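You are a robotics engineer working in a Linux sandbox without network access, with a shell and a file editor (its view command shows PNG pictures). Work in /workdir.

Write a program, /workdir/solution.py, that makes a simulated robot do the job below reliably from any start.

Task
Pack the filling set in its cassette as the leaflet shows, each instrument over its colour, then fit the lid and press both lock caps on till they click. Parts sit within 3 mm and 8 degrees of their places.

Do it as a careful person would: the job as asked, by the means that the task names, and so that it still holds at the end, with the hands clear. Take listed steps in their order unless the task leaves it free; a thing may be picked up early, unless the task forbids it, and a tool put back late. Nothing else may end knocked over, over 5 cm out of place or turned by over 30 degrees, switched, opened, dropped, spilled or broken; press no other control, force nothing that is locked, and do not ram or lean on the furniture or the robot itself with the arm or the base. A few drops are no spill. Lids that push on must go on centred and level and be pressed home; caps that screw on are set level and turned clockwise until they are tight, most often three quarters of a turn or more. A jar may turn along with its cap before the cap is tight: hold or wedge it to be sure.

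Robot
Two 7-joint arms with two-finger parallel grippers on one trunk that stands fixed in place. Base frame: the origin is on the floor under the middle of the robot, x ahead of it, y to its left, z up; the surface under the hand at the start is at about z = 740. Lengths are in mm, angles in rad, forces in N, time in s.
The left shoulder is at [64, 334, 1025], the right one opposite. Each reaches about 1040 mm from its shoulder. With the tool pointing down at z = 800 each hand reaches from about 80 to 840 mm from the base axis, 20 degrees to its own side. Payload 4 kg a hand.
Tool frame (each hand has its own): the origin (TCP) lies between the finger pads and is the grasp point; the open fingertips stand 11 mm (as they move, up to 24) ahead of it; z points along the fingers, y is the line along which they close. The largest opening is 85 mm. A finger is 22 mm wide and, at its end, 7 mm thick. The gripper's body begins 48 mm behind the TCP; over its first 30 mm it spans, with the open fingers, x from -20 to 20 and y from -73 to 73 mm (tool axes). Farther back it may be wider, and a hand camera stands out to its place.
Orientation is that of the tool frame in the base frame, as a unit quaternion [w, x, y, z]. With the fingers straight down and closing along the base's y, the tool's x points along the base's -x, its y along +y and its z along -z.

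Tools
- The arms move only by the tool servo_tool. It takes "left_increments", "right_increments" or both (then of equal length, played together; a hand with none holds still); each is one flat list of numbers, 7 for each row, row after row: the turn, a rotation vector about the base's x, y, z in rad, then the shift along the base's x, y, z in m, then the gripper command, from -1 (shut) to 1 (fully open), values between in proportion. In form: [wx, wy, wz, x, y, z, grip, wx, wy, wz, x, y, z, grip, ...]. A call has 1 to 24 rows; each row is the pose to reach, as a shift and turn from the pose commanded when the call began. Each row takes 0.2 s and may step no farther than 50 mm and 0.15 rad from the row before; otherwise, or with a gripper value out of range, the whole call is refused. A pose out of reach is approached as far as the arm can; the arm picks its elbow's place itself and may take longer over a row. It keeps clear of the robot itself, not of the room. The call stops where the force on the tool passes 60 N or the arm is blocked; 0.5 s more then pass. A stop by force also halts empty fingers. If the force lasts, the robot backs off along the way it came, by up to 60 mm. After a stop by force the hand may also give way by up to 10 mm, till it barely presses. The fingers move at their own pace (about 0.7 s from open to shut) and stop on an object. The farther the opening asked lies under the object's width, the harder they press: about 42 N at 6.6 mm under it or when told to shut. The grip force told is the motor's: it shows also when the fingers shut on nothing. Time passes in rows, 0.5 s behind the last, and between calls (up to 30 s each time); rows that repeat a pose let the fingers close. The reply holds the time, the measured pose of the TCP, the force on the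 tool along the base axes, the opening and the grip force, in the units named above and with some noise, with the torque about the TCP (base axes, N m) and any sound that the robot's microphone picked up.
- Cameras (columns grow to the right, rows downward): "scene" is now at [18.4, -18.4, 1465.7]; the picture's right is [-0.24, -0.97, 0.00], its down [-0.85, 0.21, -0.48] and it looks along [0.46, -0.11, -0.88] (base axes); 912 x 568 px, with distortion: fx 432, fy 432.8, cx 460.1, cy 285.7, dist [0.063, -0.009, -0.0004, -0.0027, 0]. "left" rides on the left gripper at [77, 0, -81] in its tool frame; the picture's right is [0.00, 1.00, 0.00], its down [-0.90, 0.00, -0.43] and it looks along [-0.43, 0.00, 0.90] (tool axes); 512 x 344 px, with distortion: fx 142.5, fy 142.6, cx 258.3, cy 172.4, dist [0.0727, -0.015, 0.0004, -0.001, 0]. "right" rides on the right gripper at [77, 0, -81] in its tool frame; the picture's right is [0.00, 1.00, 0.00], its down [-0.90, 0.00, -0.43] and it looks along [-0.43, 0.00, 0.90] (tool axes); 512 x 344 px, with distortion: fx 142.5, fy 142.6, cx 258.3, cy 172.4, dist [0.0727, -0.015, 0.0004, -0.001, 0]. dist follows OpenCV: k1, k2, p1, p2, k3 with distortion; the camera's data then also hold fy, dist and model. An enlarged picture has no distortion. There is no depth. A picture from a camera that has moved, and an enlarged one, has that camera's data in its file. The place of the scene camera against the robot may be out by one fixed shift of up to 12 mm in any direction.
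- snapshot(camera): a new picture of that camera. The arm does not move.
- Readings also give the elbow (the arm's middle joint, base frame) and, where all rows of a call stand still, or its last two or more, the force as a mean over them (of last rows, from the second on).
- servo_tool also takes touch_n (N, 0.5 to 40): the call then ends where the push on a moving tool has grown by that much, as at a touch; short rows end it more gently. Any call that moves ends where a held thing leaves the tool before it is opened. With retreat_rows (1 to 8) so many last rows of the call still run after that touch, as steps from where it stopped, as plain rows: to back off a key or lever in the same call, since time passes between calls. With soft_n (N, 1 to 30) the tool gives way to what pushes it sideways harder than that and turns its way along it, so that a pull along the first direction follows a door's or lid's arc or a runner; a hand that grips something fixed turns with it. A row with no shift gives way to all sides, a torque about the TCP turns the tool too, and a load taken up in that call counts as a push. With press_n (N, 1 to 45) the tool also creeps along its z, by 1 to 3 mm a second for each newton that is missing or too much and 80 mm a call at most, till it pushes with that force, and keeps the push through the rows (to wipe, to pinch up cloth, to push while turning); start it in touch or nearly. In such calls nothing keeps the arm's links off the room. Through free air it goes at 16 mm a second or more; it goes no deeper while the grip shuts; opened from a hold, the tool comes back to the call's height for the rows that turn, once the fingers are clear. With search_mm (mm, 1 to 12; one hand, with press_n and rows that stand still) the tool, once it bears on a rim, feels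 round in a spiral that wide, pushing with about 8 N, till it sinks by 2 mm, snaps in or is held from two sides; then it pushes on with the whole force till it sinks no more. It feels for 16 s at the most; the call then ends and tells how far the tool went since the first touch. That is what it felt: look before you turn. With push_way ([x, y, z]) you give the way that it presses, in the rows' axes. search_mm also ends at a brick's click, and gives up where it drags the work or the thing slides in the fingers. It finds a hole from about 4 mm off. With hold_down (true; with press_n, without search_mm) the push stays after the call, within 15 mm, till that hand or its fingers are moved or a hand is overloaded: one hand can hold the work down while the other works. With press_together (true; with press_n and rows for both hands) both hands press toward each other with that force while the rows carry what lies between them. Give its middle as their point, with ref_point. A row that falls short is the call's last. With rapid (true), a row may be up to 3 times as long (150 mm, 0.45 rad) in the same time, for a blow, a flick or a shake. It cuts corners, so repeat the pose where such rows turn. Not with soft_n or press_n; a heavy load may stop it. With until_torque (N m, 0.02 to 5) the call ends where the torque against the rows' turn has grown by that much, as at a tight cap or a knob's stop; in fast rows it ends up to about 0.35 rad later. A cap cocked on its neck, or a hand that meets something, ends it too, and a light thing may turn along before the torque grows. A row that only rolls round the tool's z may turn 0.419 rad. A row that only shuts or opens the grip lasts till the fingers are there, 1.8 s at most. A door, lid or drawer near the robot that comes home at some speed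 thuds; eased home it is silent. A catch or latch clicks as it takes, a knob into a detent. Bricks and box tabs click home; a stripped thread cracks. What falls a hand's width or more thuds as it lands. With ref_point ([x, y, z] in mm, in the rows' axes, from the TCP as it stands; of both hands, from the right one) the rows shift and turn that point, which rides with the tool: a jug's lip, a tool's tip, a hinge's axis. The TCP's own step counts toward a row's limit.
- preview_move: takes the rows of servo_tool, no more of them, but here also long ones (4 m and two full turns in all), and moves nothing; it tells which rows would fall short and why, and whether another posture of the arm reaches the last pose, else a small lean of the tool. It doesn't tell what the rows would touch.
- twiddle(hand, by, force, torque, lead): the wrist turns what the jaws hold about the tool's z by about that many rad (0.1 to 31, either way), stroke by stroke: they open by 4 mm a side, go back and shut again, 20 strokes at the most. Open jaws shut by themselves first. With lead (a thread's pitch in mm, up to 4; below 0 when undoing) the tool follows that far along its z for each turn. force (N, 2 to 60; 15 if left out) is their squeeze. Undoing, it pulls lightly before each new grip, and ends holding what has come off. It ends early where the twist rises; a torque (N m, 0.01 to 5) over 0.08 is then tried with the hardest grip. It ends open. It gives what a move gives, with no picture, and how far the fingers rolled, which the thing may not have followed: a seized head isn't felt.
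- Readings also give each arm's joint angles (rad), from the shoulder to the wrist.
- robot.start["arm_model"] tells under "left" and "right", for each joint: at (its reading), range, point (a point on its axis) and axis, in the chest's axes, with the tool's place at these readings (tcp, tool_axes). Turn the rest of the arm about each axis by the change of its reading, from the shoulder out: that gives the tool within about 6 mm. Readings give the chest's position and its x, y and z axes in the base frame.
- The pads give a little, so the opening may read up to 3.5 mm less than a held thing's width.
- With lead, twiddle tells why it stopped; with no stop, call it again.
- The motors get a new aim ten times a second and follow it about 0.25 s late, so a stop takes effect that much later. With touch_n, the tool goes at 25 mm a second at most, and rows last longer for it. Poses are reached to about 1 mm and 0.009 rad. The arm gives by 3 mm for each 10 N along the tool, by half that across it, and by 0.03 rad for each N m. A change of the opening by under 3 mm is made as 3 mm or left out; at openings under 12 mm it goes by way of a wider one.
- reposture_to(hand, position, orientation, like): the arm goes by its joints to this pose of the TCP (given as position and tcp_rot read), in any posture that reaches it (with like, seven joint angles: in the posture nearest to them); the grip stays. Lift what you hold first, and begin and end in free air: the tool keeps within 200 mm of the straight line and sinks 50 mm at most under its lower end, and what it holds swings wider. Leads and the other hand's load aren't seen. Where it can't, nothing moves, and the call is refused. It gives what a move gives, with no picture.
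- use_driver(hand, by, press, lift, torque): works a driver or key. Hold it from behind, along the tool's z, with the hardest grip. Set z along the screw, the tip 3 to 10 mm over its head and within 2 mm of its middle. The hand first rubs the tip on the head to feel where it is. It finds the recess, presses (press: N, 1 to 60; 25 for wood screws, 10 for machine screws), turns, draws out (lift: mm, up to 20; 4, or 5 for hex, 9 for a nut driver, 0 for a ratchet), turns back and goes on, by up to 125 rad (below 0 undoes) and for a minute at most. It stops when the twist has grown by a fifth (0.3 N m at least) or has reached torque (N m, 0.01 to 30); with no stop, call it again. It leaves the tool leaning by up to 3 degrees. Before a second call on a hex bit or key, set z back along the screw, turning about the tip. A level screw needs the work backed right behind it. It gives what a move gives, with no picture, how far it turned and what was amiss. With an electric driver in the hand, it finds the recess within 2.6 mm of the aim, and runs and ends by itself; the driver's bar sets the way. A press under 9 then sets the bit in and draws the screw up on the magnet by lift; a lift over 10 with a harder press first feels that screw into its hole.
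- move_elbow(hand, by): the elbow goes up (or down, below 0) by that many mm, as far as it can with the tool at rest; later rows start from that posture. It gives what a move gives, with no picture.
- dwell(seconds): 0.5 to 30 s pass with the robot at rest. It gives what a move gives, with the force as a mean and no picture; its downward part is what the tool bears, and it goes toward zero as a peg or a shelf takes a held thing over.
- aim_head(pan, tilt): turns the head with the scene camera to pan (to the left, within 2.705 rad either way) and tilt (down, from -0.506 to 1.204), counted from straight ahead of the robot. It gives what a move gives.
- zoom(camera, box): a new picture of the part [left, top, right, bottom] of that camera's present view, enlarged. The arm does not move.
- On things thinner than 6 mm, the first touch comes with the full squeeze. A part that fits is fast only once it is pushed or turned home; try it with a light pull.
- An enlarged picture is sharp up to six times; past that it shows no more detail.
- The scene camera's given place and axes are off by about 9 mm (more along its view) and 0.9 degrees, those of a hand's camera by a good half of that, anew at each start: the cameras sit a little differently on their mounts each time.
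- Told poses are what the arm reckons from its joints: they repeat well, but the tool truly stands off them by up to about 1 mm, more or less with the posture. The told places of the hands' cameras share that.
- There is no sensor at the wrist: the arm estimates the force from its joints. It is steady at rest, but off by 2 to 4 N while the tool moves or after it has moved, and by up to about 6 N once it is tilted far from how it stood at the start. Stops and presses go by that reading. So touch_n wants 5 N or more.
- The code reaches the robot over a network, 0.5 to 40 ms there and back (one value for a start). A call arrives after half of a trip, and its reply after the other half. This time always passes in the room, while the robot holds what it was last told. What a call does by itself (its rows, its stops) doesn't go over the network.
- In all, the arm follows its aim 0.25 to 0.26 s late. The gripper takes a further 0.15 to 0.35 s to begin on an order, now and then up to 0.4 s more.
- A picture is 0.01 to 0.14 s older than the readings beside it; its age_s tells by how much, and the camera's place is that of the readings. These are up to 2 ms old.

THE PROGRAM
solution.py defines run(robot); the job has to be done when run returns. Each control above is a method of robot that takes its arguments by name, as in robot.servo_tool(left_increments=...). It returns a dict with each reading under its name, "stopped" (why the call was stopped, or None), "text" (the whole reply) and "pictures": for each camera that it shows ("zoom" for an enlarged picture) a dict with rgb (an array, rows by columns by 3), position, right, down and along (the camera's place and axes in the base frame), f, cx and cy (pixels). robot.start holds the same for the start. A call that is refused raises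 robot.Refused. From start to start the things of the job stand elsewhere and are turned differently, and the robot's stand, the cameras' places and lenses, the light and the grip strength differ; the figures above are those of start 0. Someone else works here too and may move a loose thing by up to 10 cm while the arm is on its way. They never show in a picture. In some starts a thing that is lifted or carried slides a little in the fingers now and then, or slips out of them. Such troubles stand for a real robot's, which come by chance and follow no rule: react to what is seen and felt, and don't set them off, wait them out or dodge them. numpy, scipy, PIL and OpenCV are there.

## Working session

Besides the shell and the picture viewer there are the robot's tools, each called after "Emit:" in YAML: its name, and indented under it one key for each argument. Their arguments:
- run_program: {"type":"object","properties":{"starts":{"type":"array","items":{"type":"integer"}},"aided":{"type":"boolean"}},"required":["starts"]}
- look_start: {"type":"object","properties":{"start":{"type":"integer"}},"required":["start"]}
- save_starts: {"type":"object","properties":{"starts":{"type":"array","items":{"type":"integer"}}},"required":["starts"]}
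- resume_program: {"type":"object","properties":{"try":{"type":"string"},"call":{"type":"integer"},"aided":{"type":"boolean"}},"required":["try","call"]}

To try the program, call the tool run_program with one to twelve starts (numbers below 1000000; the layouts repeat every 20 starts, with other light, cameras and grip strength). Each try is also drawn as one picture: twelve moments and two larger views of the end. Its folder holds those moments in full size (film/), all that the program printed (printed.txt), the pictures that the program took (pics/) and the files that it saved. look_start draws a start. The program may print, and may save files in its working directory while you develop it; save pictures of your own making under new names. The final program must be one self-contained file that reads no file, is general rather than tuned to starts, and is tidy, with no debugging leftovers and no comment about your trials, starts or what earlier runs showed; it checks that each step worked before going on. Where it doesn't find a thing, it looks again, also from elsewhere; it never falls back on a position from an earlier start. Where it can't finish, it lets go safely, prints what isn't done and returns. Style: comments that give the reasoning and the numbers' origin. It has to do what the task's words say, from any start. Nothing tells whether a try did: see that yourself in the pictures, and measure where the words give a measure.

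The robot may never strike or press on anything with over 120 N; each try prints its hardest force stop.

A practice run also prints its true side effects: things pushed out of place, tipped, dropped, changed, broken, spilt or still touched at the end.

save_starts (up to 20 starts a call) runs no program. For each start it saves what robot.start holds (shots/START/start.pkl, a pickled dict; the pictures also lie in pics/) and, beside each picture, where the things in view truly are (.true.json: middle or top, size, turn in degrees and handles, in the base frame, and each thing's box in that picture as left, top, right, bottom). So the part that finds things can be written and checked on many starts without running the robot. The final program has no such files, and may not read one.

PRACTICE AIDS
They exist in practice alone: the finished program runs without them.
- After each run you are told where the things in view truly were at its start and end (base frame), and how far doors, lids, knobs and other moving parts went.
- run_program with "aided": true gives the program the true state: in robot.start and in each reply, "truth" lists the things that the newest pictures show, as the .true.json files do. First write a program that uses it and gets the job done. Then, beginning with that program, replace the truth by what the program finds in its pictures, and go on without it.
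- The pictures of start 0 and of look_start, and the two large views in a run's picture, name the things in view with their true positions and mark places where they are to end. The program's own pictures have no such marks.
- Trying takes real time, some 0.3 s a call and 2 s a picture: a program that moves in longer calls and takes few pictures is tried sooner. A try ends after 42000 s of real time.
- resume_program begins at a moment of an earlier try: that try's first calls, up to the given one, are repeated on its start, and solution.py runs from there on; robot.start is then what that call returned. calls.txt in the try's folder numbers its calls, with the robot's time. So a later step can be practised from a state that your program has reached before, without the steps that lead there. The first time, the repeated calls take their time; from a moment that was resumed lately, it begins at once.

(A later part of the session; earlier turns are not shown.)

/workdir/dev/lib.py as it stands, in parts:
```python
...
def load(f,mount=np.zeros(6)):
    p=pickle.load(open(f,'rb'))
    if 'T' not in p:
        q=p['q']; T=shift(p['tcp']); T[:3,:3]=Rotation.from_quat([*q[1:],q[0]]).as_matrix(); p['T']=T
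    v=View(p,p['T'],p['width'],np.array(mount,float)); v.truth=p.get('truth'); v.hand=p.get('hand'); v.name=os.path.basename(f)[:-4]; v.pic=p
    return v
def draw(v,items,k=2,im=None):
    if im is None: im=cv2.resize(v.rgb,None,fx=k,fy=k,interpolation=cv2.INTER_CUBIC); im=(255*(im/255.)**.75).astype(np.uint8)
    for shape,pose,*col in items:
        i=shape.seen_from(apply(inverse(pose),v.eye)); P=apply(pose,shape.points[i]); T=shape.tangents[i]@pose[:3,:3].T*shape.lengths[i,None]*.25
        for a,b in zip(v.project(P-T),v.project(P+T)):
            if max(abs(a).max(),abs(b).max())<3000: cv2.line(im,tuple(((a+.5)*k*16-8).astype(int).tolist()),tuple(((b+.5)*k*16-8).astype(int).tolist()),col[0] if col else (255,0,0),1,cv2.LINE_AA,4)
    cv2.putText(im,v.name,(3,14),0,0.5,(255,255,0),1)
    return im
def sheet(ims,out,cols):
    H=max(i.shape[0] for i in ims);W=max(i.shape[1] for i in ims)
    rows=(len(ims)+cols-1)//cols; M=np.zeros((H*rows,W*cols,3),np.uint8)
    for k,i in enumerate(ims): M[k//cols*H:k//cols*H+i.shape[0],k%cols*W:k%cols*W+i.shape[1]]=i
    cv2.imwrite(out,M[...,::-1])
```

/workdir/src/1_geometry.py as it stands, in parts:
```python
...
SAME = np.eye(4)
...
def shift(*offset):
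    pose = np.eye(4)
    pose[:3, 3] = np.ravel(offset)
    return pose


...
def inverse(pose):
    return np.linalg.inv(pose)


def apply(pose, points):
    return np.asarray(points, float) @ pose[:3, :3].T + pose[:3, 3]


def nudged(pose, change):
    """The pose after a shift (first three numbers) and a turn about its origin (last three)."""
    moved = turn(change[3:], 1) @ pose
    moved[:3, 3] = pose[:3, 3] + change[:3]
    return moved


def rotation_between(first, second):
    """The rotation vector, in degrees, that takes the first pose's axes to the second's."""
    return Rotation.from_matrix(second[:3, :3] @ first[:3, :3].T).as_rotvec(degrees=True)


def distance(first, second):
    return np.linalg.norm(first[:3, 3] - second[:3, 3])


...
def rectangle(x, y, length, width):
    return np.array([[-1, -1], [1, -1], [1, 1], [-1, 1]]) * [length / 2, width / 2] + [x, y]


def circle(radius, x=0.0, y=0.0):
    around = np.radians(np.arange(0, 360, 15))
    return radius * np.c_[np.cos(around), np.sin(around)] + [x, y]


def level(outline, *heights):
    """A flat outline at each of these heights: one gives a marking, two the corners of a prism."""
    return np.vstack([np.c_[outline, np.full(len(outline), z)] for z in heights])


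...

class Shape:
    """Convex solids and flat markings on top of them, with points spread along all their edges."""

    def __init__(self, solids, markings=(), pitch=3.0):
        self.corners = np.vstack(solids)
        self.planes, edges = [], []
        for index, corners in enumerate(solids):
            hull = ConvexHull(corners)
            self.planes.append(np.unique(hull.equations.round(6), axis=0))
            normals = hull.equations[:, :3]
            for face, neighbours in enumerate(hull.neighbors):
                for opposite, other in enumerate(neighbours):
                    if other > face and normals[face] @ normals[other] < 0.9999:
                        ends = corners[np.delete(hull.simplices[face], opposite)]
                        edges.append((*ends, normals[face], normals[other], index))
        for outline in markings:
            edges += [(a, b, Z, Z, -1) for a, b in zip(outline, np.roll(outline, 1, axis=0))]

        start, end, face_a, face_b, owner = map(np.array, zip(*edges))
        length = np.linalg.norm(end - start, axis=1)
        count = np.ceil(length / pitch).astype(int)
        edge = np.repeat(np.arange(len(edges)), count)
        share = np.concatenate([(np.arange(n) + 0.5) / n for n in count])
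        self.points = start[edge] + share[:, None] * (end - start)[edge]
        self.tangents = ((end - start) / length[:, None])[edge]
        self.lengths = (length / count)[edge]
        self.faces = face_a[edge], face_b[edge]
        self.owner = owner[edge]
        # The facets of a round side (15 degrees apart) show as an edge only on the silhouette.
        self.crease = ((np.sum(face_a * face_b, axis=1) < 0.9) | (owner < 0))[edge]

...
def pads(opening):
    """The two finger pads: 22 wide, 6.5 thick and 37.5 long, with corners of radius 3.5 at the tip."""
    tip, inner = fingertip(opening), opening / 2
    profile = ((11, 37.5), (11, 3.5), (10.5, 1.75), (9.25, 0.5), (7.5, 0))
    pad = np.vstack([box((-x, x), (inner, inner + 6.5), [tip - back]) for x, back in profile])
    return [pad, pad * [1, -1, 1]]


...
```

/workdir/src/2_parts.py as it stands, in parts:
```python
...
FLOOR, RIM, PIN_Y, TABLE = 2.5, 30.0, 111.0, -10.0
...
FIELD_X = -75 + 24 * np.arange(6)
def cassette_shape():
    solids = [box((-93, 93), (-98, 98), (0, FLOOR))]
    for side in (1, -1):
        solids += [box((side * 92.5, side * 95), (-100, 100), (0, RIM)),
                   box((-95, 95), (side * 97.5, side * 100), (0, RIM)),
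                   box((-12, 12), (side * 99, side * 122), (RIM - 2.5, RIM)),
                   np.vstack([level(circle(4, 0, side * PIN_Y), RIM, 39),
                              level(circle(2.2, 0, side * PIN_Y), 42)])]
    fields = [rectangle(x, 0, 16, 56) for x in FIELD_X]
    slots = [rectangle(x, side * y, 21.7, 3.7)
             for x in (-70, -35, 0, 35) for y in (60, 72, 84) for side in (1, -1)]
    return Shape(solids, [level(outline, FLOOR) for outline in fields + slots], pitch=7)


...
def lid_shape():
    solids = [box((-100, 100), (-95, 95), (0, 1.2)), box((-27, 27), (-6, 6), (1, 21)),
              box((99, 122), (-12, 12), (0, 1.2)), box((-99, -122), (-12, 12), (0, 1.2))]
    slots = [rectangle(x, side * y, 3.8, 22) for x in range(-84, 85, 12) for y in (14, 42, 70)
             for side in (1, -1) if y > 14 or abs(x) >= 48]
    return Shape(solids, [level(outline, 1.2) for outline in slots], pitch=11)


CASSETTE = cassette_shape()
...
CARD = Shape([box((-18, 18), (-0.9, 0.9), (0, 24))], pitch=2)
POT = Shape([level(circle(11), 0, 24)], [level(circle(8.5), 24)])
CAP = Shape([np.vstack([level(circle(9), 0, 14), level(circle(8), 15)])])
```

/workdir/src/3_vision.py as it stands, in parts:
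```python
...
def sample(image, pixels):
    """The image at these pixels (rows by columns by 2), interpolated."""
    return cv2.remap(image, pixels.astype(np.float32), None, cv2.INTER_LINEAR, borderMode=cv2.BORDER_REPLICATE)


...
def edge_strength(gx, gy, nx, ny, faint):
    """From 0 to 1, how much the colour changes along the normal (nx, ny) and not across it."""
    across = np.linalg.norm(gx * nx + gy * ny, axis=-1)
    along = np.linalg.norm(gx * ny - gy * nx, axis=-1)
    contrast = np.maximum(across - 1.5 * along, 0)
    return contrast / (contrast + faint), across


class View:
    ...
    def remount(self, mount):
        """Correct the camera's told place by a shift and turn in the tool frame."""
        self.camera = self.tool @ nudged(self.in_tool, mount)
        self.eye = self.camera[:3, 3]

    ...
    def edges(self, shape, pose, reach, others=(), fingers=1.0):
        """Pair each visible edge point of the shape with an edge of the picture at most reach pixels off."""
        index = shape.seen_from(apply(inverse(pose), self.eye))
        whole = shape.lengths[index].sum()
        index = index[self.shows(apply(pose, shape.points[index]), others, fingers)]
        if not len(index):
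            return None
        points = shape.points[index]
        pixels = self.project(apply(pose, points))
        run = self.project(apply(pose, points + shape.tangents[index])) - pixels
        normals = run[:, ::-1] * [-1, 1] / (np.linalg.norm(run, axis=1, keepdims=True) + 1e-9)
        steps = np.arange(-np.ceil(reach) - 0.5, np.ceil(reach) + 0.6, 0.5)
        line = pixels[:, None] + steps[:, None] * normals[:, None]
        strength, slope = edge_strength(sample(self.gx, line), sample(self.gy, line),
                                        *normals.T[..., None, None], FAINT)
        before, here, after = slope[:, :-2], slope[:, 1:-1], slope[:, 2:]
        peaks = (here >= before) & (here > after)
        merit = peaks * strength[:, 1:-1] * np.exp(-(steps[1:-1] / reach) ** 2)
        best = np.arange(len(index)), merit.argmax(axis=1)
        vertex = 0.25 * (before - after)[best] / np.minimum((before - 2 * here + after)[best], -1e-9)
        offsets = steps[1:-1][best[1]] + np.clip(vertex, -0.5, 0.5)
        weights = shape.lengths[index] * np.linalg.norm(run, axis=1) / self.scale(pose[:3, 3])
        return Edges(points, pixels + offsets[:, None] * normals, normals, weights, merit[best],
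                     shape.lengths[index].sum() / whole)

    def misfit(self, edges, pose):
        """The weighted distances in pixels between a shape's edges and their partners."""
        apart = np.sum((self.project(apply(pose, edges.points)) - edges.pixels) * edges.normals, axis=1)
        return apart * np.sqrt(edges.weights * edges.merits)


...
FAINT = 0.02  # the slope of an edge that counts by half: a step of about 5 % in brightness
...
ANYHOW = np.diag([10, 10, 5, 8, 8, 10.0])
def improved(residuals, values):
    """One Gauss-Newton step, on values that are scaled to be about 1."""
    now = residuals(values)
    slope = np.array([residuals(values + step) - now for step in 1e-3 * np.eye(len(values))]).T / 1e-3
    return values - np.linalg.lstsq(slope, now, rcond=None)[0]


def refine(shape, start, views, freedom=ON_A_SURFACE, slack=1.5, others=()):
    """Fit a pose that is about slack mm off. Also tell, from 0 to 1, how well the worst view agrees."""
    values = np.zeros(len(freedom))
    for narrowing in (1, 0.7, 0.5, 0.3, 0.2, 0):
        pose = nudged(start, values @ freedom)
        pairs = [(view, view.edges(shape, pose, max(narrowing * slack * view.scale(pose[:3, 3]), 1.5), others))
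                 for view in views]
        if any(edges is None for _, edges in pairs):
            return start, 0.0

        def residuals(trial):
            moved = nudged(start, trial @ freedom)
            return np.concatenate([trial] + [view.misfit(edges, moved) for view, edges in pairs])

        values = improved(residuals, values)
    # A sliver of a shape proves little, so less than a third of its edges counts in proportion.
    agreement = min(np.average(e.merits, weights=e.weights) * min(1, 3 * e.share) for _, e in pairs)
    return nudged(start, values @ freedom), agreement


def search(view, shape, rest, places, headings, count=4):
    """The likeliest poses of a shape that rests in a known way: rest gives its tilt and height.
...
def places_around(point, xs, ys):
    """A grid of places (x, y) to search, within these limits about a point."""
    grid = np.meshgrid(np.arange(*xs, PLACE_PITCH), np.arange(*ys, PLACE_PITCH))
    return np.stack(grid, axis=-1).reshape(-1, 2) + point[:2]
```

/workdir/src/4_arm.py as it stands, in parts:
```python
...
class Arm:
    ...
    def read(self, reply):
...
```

```bash
cd /workdir && cat runs/010_start35/log.txt | cut -c1-170; python - <<'E'
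exec(open('dev/lib.py').read())
ims=[draw(load(f'runs/010_start{s}/{n}.pkl'),[],1) for s,n in [(35,'l_start'),(35,'r_start'),(35,'l_cal0'),(35,'l_cal1'),(35,'l_cal2'),(35,'l_survey0'),(35,'l_survey1'),(35,'r_survey0'),(35,'r_survey1'),(30,'r_survey0'),(39,'l_cal0'),(39,'l_survey0')]]
sheet(ims,'pics/m1.png',3)
ims=[cv2.resize(draw(load(f),[],1),None,fx=.7,fy=.7,interpolation=cv2.INTER_AREA) for s in (21,28,30,34,35,37) for f in sorted(glob.glob(f'runs/010_start{s}/*pot?.pkl'))]
sheet(ims,'pics/m2.png',5)
E
```

```text
left start [ 456.   63. 1097.] [0. 0. 0.] [0.379, 0.422, -0.354, 1.183, 0.143, 1.559, 2.436] [ 219.9  272.  1410.1]
right start [ 481. -478. 1088.] [0. 0. 0.] [0.269, 0.407, 0.951, 1.36, -0.328, 1.539, -2.491] [ 226.9 -292.  1409.3]
left cal0 [474. -85. 870.] [ 0.  -0.1  0.2] [0.712, 0.813, -0.145, 1.21, 0.115, 1.127, 0.709] [ 295.   135.  1314.1]
left cal1 [474. -85. 920.] [-0.2  0.1  0.3] [0.895, 0.756, 0.223, 1.152, -0.159, 1.248, -0.679] [ 245.1  106.9 1329.8]
left cal2 [474. -85. 870.] [-0.2  0.2 -0.1] [1.049, 0.841, 0.538, 1.234, -0.428, 1.175, -1.808] [ 223.2   59.1 1302.8]
left survey0 [404.  32. 950.] [-0.1  0.3  0.1] [0.604, 0.438, -0.155, 1.625, 0.075, 1.079, 0.785] [ 209.1  234.  1406.1]
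left survey1 [404. 222. 950.] [-0.1  0.1  0.1] [0.211, 0.237, -0.106, 1.922, 0.028, 0.977, 1.243] [ 158.   314.9 1433.8]
right cal0 [474. -85. 870.] [ 0.1  0.2 -0.2] [0.318, 0.625, -0.337, 1.634, 0.244, 0.929, 0.827] [ 294.  -258.9 1367. ]
right cal1 [474. -85. 920.] [0.1 0.2 0.1] [0.571, 0.524, 0.056, 1.578, -0.03, 1.042, -0.504] [ 240.  -221.2 1388.9]
right cal2 [474. -85. 871.] [ 0.  -0.1  0.4] [0.827, 0.614, 0.463, 1.663, -0.326, 0.939, -1.806] [ 229.8 -153.9 1367. ]
right survey0 [ 404. -203.  950.] [-0.2 -0.4  0.1] [0.134, 0.271, -0.271, 1.89, 0.082, 1.0, 1.131] [ 170.  -321.  1430.9]
right survey1 [ 405. -392.  950.] [ 0.4 -0.2  0. ] [-0.295, 0.22, -0.131, 1.95, 0.031, 0.974, 1.719] [ 145.1 -362.  1435.9]
right pot0 [ 347. -292.  846.] [-0.5  0.1  0. ] [-0.023, 0.319, -0.182, 2.29, 0.108, 0.539, 1.326] [ 191. -338. 1425.]
right pot1 [ 313. -190.  846.] [-0.4  0.1  0.1] [0.36, 0.318, -0.173, 2.29, 0.103, 0.539, 0.958] [ 184.1 -288.9 1425.2]
right pot2 [ 314. -190.  846.] [0.3 0.1 0.3] [0.675, 0.311, 0.223, 2.297, -0.14, 0.548, -0.342] [ 165.1 -252.9 1424.9]
right pot3 [ 314. -190.  846.] [ 0.3 -0.   0. ] [1.03, 0.353, 0.672, 2.309, -0.4, 0.59, -1.618] [ 142.8 -205.7 1418. ]
right pot4 [ 268. -128.  846.] [-0.1  0.1 -0.1] [1.293, 0.351, 0.663, 2.311, -0.394, 0.588, -1.892] [ 106.8 -189.  1417.8]
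```

View /workdir/pics/m1.png

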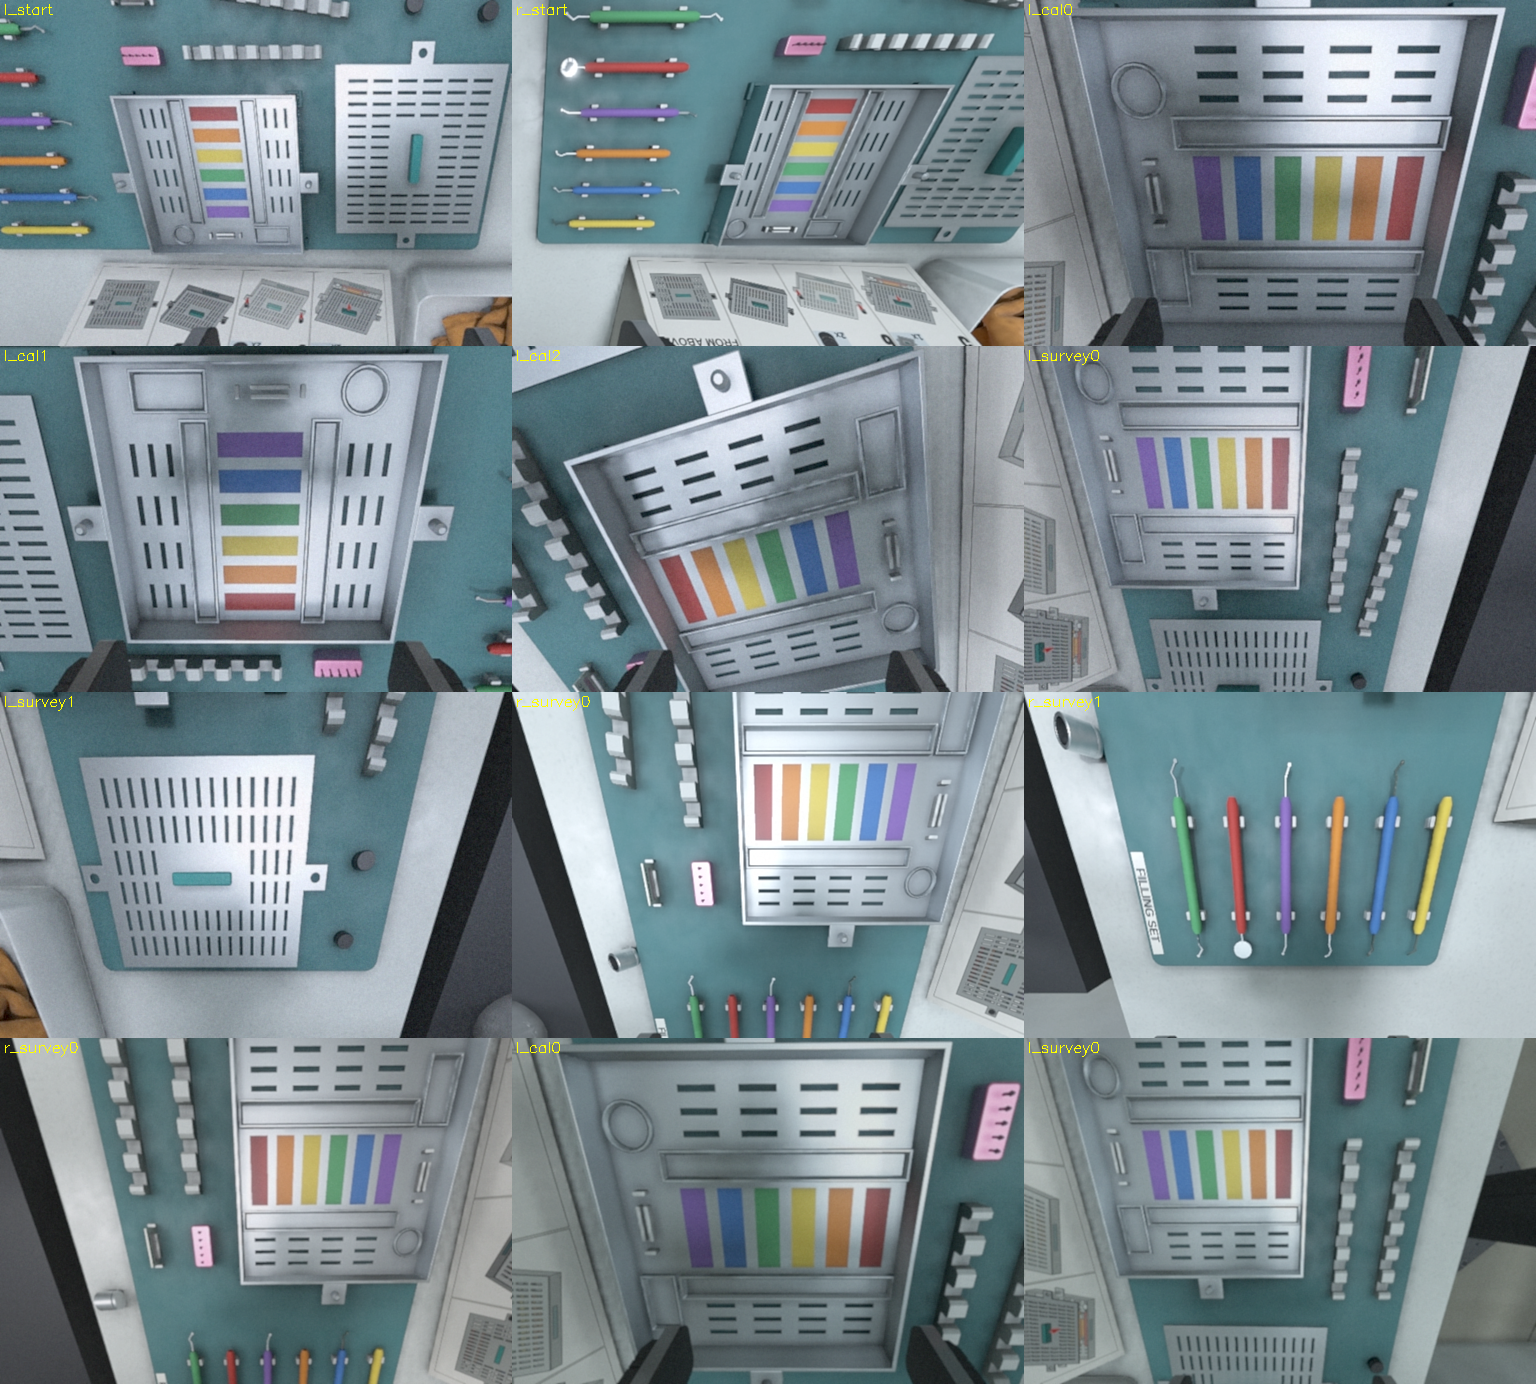

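View /workdir/pics/m2.png

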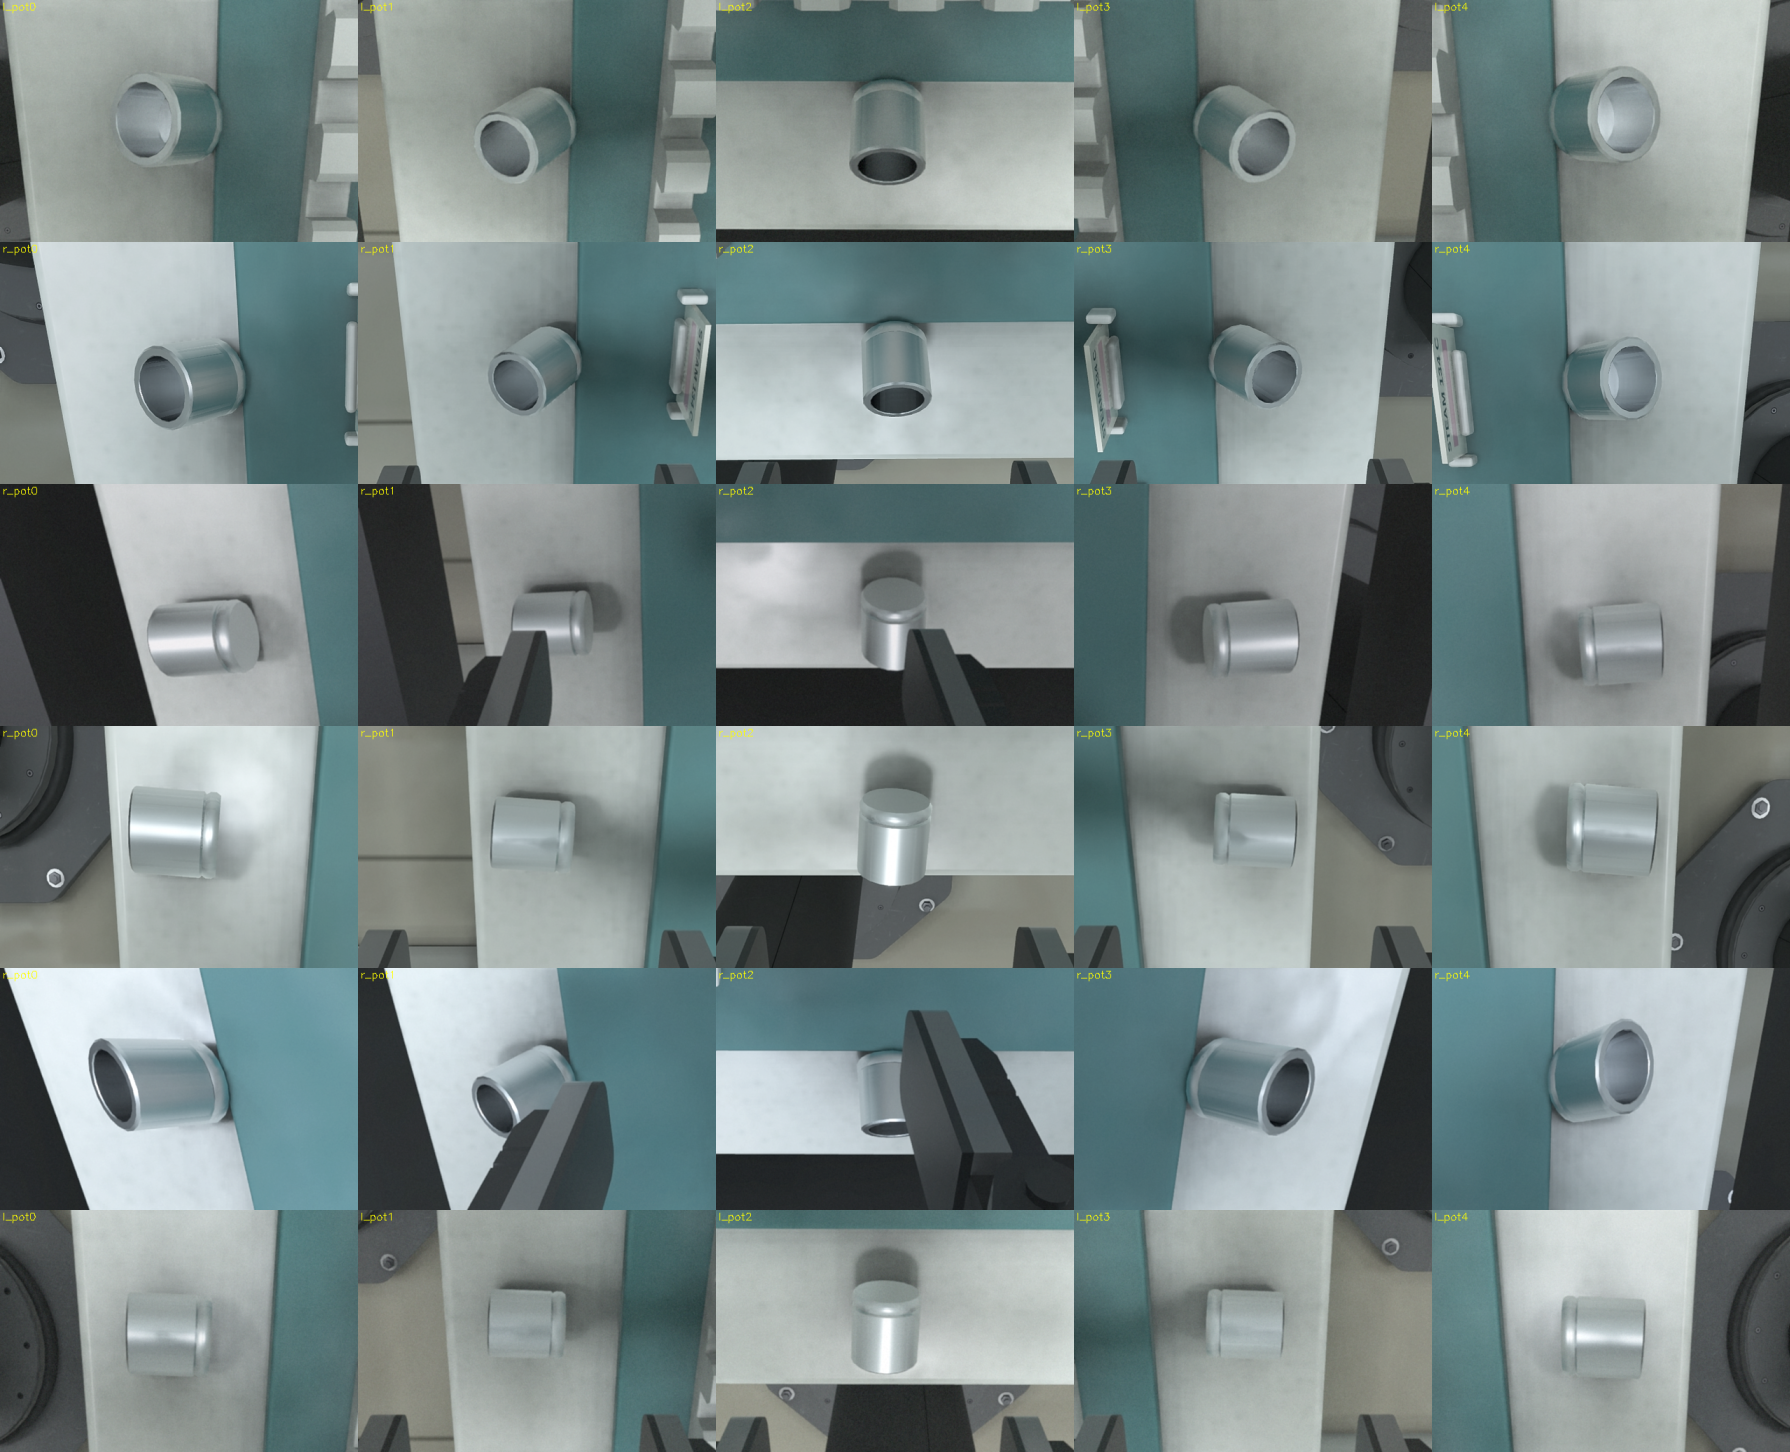

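```bash
cd /workdir && cat >> src/3_vision.py <<'E'
def calibrate(views, cassette):
    """The error of a hand camera's told mount, and the cassette's pose, from views of the cassette.

    Views from opposite sides fix everything but the camera's height on the tool, which looks the same
    as the cassette's height. The fingertips, which show in the same pictures, settle that.
    """
    pairs = []
    for view in views:
        for guess in search(view, CASSETTE, shift(0, 0, cassette[2, 3]), places_around(cassette[:3, 3], *[(-20, 20)] * 2),
                            rotation_between(SAME, cassette)[2] + np.array([-4, 4]), count=1):
            seen, agreement = refine(CASSETTE, guess, [view], ANYHOW, slack=3)
            if agreement > 0.45:
                pairs.append((view, view.edges(CASSETTE, seen, 1.5)))
    if len(pairs) < len(views):
        return None

    def residuals(values):
        for view in views:
            view.remount(values[:6])
        pose = nudged(cassette, np.r_[values[6:9], 0, 0, values[9]])
        return np.concatenate([values / 10] + [view.misfit(edges, pose) for view, edges in pairs])

    values = improved(residuals, improved(residuals, np.zeros(10)))
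    tips = Shape(pads(views[0].opening), pitch=2)

    def finger_agreement(rise):
        for view in views:
            view.remount(values[:6] + [0, 0, rise, 0, 0, 0])
        found = [view.edges(tips, view.tool, 2, fingers=-0.3) for view in views]
        return sum(edges.merits @ edges.weights for edges in found if edges)

    rise = max(np.arange(-9, 9, 0.25), key=finger_agreement)
    return values[:6] + [0, 0, rise, 0, 0, 0], nudged(cassette, np.r_[values[6:9] - rise * Z, 0, 0, values[9]])


E
cat > dev/t_cal.py <<'E'
exec(open('/workdir/dev/lib.py').read())
out={}
for d in sorted(glob.glob('runs/010_*')):
    for h in 'lr':
        v=load(f'{d}/{h}_start.pkl'); C=v.pic['C']; t=time.time()
        ps=search(v,CASSETTE,shift(0,0,750),places_around(np.zeros(2),(300,850),(-300,300)),(-20,20),3)
        r=[refine(CASSETTE,p,[v],ANYHOW,4) for p in ps]; t1=time.time()-t
        p,q=max(r,key=lambda x:x[1])
        vs=[load(f'{d}/{h}_cal{k}.pkl') for k in range(3)]; t=time.time()
        res=calibrate(vs,shift(C+[3,-4,0]))
        if res is None: print(d,h,'fail'); continue
        m,c=res; out[d,h]=res
        for w in vs: w.remount(m)
        each=[refine(CASSETTE,c,[w]) for w in vs]
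        print(d[-2:],h,'start',np.round(p[:3,3]-C,0),[round(x[1],2) for x in r],f'{t1:.1f}s','| mount',m,'cass',c[:3,3]-C,round(rotation_between(SAME,c)[2],2),'each',[(round(distance(e,c),2),round(q,2)) for e,q in each],f'{time.time()-t:.1f}s')
pickle.dump(out,open('dev/cal010.pkl','wb'))
E
python dev/t_cal.py 2>&1 | sed 's/np.float64//g'
```

```text
runs/010_start21 l fail
runs/010_start21 r fail
28 l start [-6.  5.  3.] [(0.76), (0.55), (0.52)] 1.3s | mount [  -1.32   -5.88 -101.01    0.67    2.36  -52.85] cass [ 1.73 -4.71 98.53] 52.33 each [((1.85), (0.15)), ((1.13), (0.14)), ((1.23), (0.21))] 0.8s
runs/010_start28 r fail
30 l start [ 7. -7.  2.] [(0.74), (0.54), (0.51)] 1.3s | mount [  1.9  -14.83  15.32   0.03   0.61 -13.55] cass [ -0.28  -1.2  -13.18] 13.96 each [((0.16), (0.79)), ((0.02), (0.8)), ((0.13), (0.8))] 0.7s
30 r start [ 8.  2. -6.] [(0.73), (0.58), (0.5)] 1.3s | mount [  9.59  12.02 -38.4   -0.35   0.59  10.58] cass [-0.51 -0.9  34.49] -10.17 each [((0.99), (0.49)), ((0.96), (0.42)), ((0.84), (0.5))] 0.7s
32 l start [-0. -3. -5.] [(0.79), (0.51), (0.54)] 1.3s | mount [ -2.26  11.87 -20.03   0.5    0.39   5.3 ] cass [ 0.   -0.74 17.33] -5.36 each [((0.07), (0.84)), ((0.08), (0.86)), ((0.16), (0.83))] 0.7s
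32 r start [-7.  2.  0.] [(0.78), (0.6), (0.51)] 1.3s | mount [-5.52 18.76 44.24  0.05 -0.3  15.94] cass [ -0.44   0.05 -40.19] -15.92 each [((0.11), (0.8)), ((0.11), (0.87)), ((0.04), (0.82))] 0.6s
runs/010_start34 l fail
34 r start [-8. -3.  0.] [(0.74), (0.51), (0.51)] 1.4s | mount [-10.12  23.04 -35.03   0.02  -0.19  18.01] cass [-0.06 -1.38 35.2 ] -18.08 each [((0.18), (0.85)), ((0.05), (0.85)), ((0.11), (0.82))] 0.8s
35 l start [ 6.  2. -5.] [(0.74), (0.52), (0.53)] 1.3s | mount [  4.12  13.52 -11.46   0.42   0.09   9.59] cass [ 0.53 -0.11  8.74] -9.39 each [((0.18), (0.82)), ((0.22), (0.84)), ((0.17), (0.8))] 0.7s
35 r start [-4. -2.  3.] [(0.75), (0.48), (0.54)] 1.2s | mount [-82.51  63.31 168.92  -0.3    1.87  83.88] cass [   1.14    0.27 -168.93] -83.47 each [((0.34), (0.17)), ((0.49), (0.2)), ((0.44), (0.19))] 0.6s
runs/010_start37 l fail
runs/010_start37 r fail
runs/010_start39 l fail
39 r start [ 3. -3.  4.] [(0.79), (0.6), (0.55)] 0.7s | mount [ -1.43   0.55 -32.23  -0.16   0.64  -0.31] cass [-0.94  0.19 33.24] -0.07 each [((0.0), (0.85)), ((0.07), (0.86)), ((0.09), (0.85))] 0.4s
```

```bash
cd /workdir && cat > dev/t2.py <<'E'
exec(open('/workdir/dev/lib.py').read())
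ims=[]
for d,h in [('21','l'),('21','r'),('37','l'),('39','l'),('28','r')]:
    for k in ['cal0','cal1','cal2','survey0']:
        v=load(f'runs/010_start{d}/{h}_{k}.pkl'); C=v.pic['C']
        ps=search(v,CASSETTE,shift(0,0,750),places_around(C,(-20,20),(-20,20)),(-4,4),3)
        r=[refine(CASSETTE,p,[v],ANYHOW,3) for p in ps]
        print(d,h,k,[(np.round(p[:3,3]-C,1).tolist(),np.round(q[:3,3]-C,1).tolist(),round(float(a),2)) for p,(q,a) in zip(ps,r)][:2])
E
python dev/t2.py
```

```text
21 l cal0 [([0.7, -1.2, 0.0], [2.2, -2.5, 0.1], 0.4), ([0.7, 10.4, 0.0], [1.2, 9.7, -0.5], 0.35)]
21 l cal1 [([-1.2, -1.2, 0.0], [-1.2, -2.6, -0.5], 0.37), ([-1.2, 6.6, 0.0], [-1.3, 7.7, -0.6], 0.39)]
21 l cal2 [([-5.1, 2.7, 0.0], [-4.5, 3.3, -1.7], 0.37), ([-3.1, -3.1, 0.0], [-3.9, -3.2, 1.2], 0.27)]
21 l survey0 [([6.6, -1.2, 0.0], [6.2, -1.5, 0.4], 0.56), ([4.6, -7.0, 0.0], [4.8, -5.9, 3.4], 0.52)]
21 r cal0 [([8.5, -3.1, 0.0], [7.3, -3.1, -1.3], 0.42), ([8.5, 8.5, 0.0], [8.2, 8.5, -0.9], 0.32)]
21 r cal1 [([0.7, -8.9, 0.0], [1.3, -8.6, -1.9], 0.47), ([2.7, -3.1, 0.0], [1.6, -3.5, -1.7], 0.37)]
21 r cal2 [([-3.1, 0.7, 0.0], [-4.1, 1.0, -1.2], 0.36), ([-3.1, -10.9, 0.0], [-3.8, -11.1, -0.8], 0.33)]
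21 r survey0 [([4.6, -1.2, 0.0], [5.8, -2.6, -4.0], 0.55), ([6.6, -7.0, 0.0], [6.5, -5.3, -5.0], 0.54)]
37 l cal0 [([4.6, -7.0, 0.0], [4.1, -4.8, -0.7], 0.44), ([4.6, 0.7, 0.0], [3.6, -0.3, 0.3], 0.38)]
37 l cal1 [([4.6, 4.6, 0.0], [2.9, 3.7, -2.9], 0.52), ([2.7, -1.2, 0.0], [3.1, -0.5, -1.7], 0.32)]
37 l cal2 [([-1.2, 0.7, 0.0], [-2.3, 0.9, -2.0], 0.48), ([-1.2, 12.4, 0.0], [-1.8, 13.2, -0.3], 0.35)]
37 l survey0 [([2.7, -1.2, 0.0], [3.4, -1.7, -5.5], 0.73), ([0.7, -8.9, 0.0], [3.4, -9.7, -4.9], 0.47)]
39 l cal0 [([-3.1, 4.6, 0.0], [-4.1, 4.5, -1.5], 0.43), ([-3.1, -7.0, 0.0], [-3.7, -8.0, 0.5], 0.37)]
39 l cal1 [([-1.2, -3.1, 0.0], [-3.0, -3.9, -4.6], 0.59), ([-1.2, -10.9, 0.0], [-2.4, -10.2, -1.2], 0.31)]
39 l cal2 [([4.6, -3.1, 0.0], [3.5, -3.3, -1.1], 0.49), ([4.6, 8.5, 0.0], [3.4, 8.9, -0.8], 0.38)]
39 l survey0 [([-5.1, 4.6, 0.0], [-4.5, 4.0, -4.2], 0.56), ([-5.1, -3.1, 0.0], [-5.0, -3.7, -3.0], 0.47)]
28 r cal0 [([-1.2, -3.1, 0.0], [-1.8, -2.9, -2.3], 0.5), ([-1.2, 6.6, 0.0], [-1.6, 6.6, -0.9], 0.29)]
28 r cal1 [([-3.1, 0.7, 0.0], [-4.4, 0.6, -5.5], 0.77), ([-3.1, -7.0, 0.0], [-2.7, -6.0, -0.1], 0.34)]
28 r cal2 [([-1.2, 2.7, 0.0], [-1.6, 2.9, -3.6], 0.6), ([-1.2, -7.0, 0.0], [-1.5, -8.4, -0.0], 0.33)]
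28 r survey0 [([-5.1, -1.2, 0.0], [-2.6, -1.7, -5.6], 0.75), ([-3.1, 4.6, 0.0], [-3.0, 5.1, -3.2], 0.5)]
```

```bash
cd /workdir && python - <<'E'
s=open('src/1_geometry.py').read()
s=s.replace('''    """Convex solids and flat markings on top of them, with points spread along all their edges."""

    def __init__(self, solids, markings=(), pitch=3.0):''','''    """Convex solids and flat outlines on top of them, with points spread along all their edges.

    Slots are outlines, going counter-clockwise, that are darker inside. That tells their two sides apart.
    """

    def __init__(self, solids, markings=(), slots=(), pitch=3.0):''')
s=s.replace('''        for outline in markings:
            edges += [(a, b, Z, Z, -1) for a, b in zip(outline, np.roll(outline, 1, axis=0))]
''','''        for kind, outlines in ((MARKING, markings), (SLOT, slots)):
            for outline in outlines:
                edges += [(a, b, Z, Z, kind) for a, b in zip(outline, np.roll(outline, 1, axis=0))]
''')
s=s.replace('''class Shape:''','''MARKING, SLOT = -1, -2  # the owners of edges that belong to no solid


class Shape:''')
open('src/1_geometry.py','w').write(s)
s=open('src/2_parts.py').read()
s=s.replace("""    fields = [rectangle(x, 0, 16, 56) for x in FIELD_X]
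    slots = [rectangle(x, side * y, 21.7, 3.7)""","""    fields = [level(rectangle(x, 0, 16, 56), FLOOR) for x in FIELD_X]
    slots = [level(rectangle(x, side * y, 21.7, 3.7), FLOOR)""")
s=s.replace("Shape(solids, [level(outline, FLOOR) for outline in fields + slots], pitch=7)","Shape(solids, fields, slots, pitch=7)")
s=s.replace("""    slots = [rectangle(x, side * y, 3.8, 22) for""","""    slots = [level(rectangle(x, side * y, 3.8, 22), 1.2) for""")
s=s.replace("Shape(solids, [level(outline, 1.2) for outline in slots], pitch=11)","Shape(solids, slots=slots, pitch=11)")
s=s.replace("POT = Shape([level(circle(11), 0, 24)], [level(circle(8.5), 24)])","""POT = Shape([level(circle(11), 4.2, 24), np.vstack([level(circle(9.8), 0), level(circle(11), 1.3, 2.8), level(circle(9.8), 4)])],
            [level(circle(8.5), 24)])""")
open('src/2_parts.py','w').write(s)
s=open('src/3_vision.py').read()
s=s.replace("""        strength, slope = edge_strength(sample(self.gx, line), sample(self.gy, line),
                                        *normals.T[..., None, None], FAINT)
""","""        gx, gy, (nx, ny) = sample(self.gx, line), sample(self.gy, line), normals.T[..., None, None]
        strength, slope = edge_strength(gx, gy, nx, ny, FAINT)
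        strength *= (shape.owner[index, None] != SLOT) | (np.sum(gx * nx + gy * ny, axis=2) > 0)
""")
s=s.replace("""        for guess in search(view, CASSETTE, shift(0, 0, cassette[2, 3]), places_around(cassette[:3, 3], *[(-20, 20)] * 2),
                            rotation_between(SAME, cassette)[2] + np.array([-4, 4]), count=1):
            seen, agreement = refine(CASSETTE, guess, [view], ANYHOW, slack=3)
            if agreement > 0.45:
                pairs.append((view, view.edges(CASSETTE, seen, 1.5)))
    if len(pairs) < len(views):
        return None

    def residuals(values):
        for view in views:
            view.remount(values[:6])
        pose = nudged(cassette, np.r_[values[6:9], 0, 0, values[9]])
        return np.concatenate([values / 10] + [view.misfit(edges, pose) for view, edges in pairs])

    values = improved(residuals, improved(residuals, np.zeros(10)))
""","""        seen = find_cassette(view, cassette, 20, 4)
        if seen is None:
            return None
        pairs.append((view, view.edges(CASSETTE, seen, 1.5)))

    def unpacked(values, rise=0.0):
        for view in views:
            view.remount(np.r_[values[:2], rise, values[2:5]])
        return nudged(cassette, np.r_[values[5:8] - rise * Z, 0, 0, values[8]])

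    def residuals(values):
        pose = unpacked(values)
        return np.concatenate([values / 10] + [view.misfit(edges, pose) for view, edges in pairs])

    values = improved(residuals, improved(residuals, np.zeros(9)))
""")
s=s.replace("""        for view in views:
            view.remount(values[:6] + [0, 0, rise, 0, 0, 0])
        found""","""        unpacked(values, rise)
        found""")
s=s.replace("""    return values[:6] + [0, 0, rise, 0, 0, 0], nudged(cassette, np.r_[values[6:9] - rise * Z, 0, 0, values[9]])""","""    return np.r_[values[:2], rise, values[2:5]], unpacked(values, rise)""")
s=s.replace("def calibrate(","""def find_cassette(view, near, span, turned):
    \"\"\"The cassette as this view shows it, within span mm and turned degrees of a pose; else None.\"\"\"
    places = places_around(near[:3, 3], (-span, span), (-span, span))
    guesses = search(view, CASSETTE, near @ shift(-apply(inverse(near), [0, 0, near[2, 3]]) * [-1, -1, 0]), places, (-turned, turned), 3)
    fits = [refine(CASSETTE, guess, [view], ANYHOW, slack=5) for guess in guesses]
    pose, agreement = max(fits, key=lambda fit: fit[1], default=(None, 0))
    return pose if agreement > 0.62 else None


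def calibrate(""")
s=s.replace("near @ shift(-apply(inverse(near), [0, 0, near[2, 3]]) * [-1, -1, 0])","shift(-near[:3, 3] * [1, 1, 0]) @ near")
s=s.replace("for narrowing in (1, 0.7, 0.5, 0.3, 0.2, 0):","for narrowing in (1, 1, 0.7, 0.5, 0.3, 0.2, 0):")
open('src/3_vision.py','w').write(s)
E
sed -i 's/,ANYHOW,3)/,ANYHOW,5)/' dev/t2.py; python dev/t2.py | head -8
sed -i "s/vs=\[load(f'{d}\/{h}_cal{k}.pkl') for k in range(3)\]/vs=[load(f'{d}\/{h}_{k}.pkl') for k in ('cal0','cal1','cal2','survey0')]/" dev/t_cal.py; python dev/t_cal.py 2>&1 | sed 's/np.float64//g'
```

```text
21 l cal0 [([0.7, -1.2, 0.0], [1.2, 0.3, -1.7], 0.27), ([0.7, 10.4, 0.0], [0.7, 11.7, -2.2], 0.19)]
21 l cal1 [([-1.2, -1.2, 0.0], [-0.3, -3.0, 0.5], 0.35), ([-1.2, 6.6, 0.0], [-0.6, 8.1, 0.4], 0.35)]
21 l cal2 [([-5.1, 2.7, 0.0], [-3.8, 0.6, -0.7], 0.31), ([-3.1, -3.1, 0.0], [-3.2, -1.8, 0.4], 0.26)]
21 l survey0 [([6.6, -1.2, 0.0], [4.9, -0.7, 4.1], 0.48), ([4.6, -7.0, 0.0], [6.2, -5.4, 0.6], 0.5)]
21 r cal0 [([8.5, -3.1, 0.0], [7.1, -3.6, -3.5], 0.29), ([8.5, 8.5, 0.0], [7.3, 5.3, -3.3], 0.35)]
21 r cal1 [([0.7, -8.9, 0.0], [0.2, -9.0, -5.6], 0.37), ([2.7, -3.1, 0.0], [1.3, -3.7, -2.6], 0.33)]
21 r cal2 [([-3.1, 0.7, 0.0], [-4.8, 2.1, -2.6], 0.37), ([-3.1, -10.9, 0.0], [-4.9, -7.9, -3.3], 0.33)]
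21 r survey0 [([4.6, -1.2, 0.0], [6.8, -0.8, -7.9], 0.53), ([6.6, -7.0, 0.0], [6.3, -6.1, -5.7], 0.44)]
runs/010_start21 l fail
runs/010_start21 r fail
runs/010_start28 l fail
runs/010_start28 r fail
runs/010_start30 l fail
runs/010_start30 r fail
runs/010_start32 l fail
runs/010_start32 r fail
runs/010_start34 l fail
runs/010_start34 r fail
runs/010_start35 l fail
runs/010_start35 r fail
runs/010_start37 l fail
runs/010_start37 r fail
runs/010_start39 l fail
runs/010_start39 r fail
```

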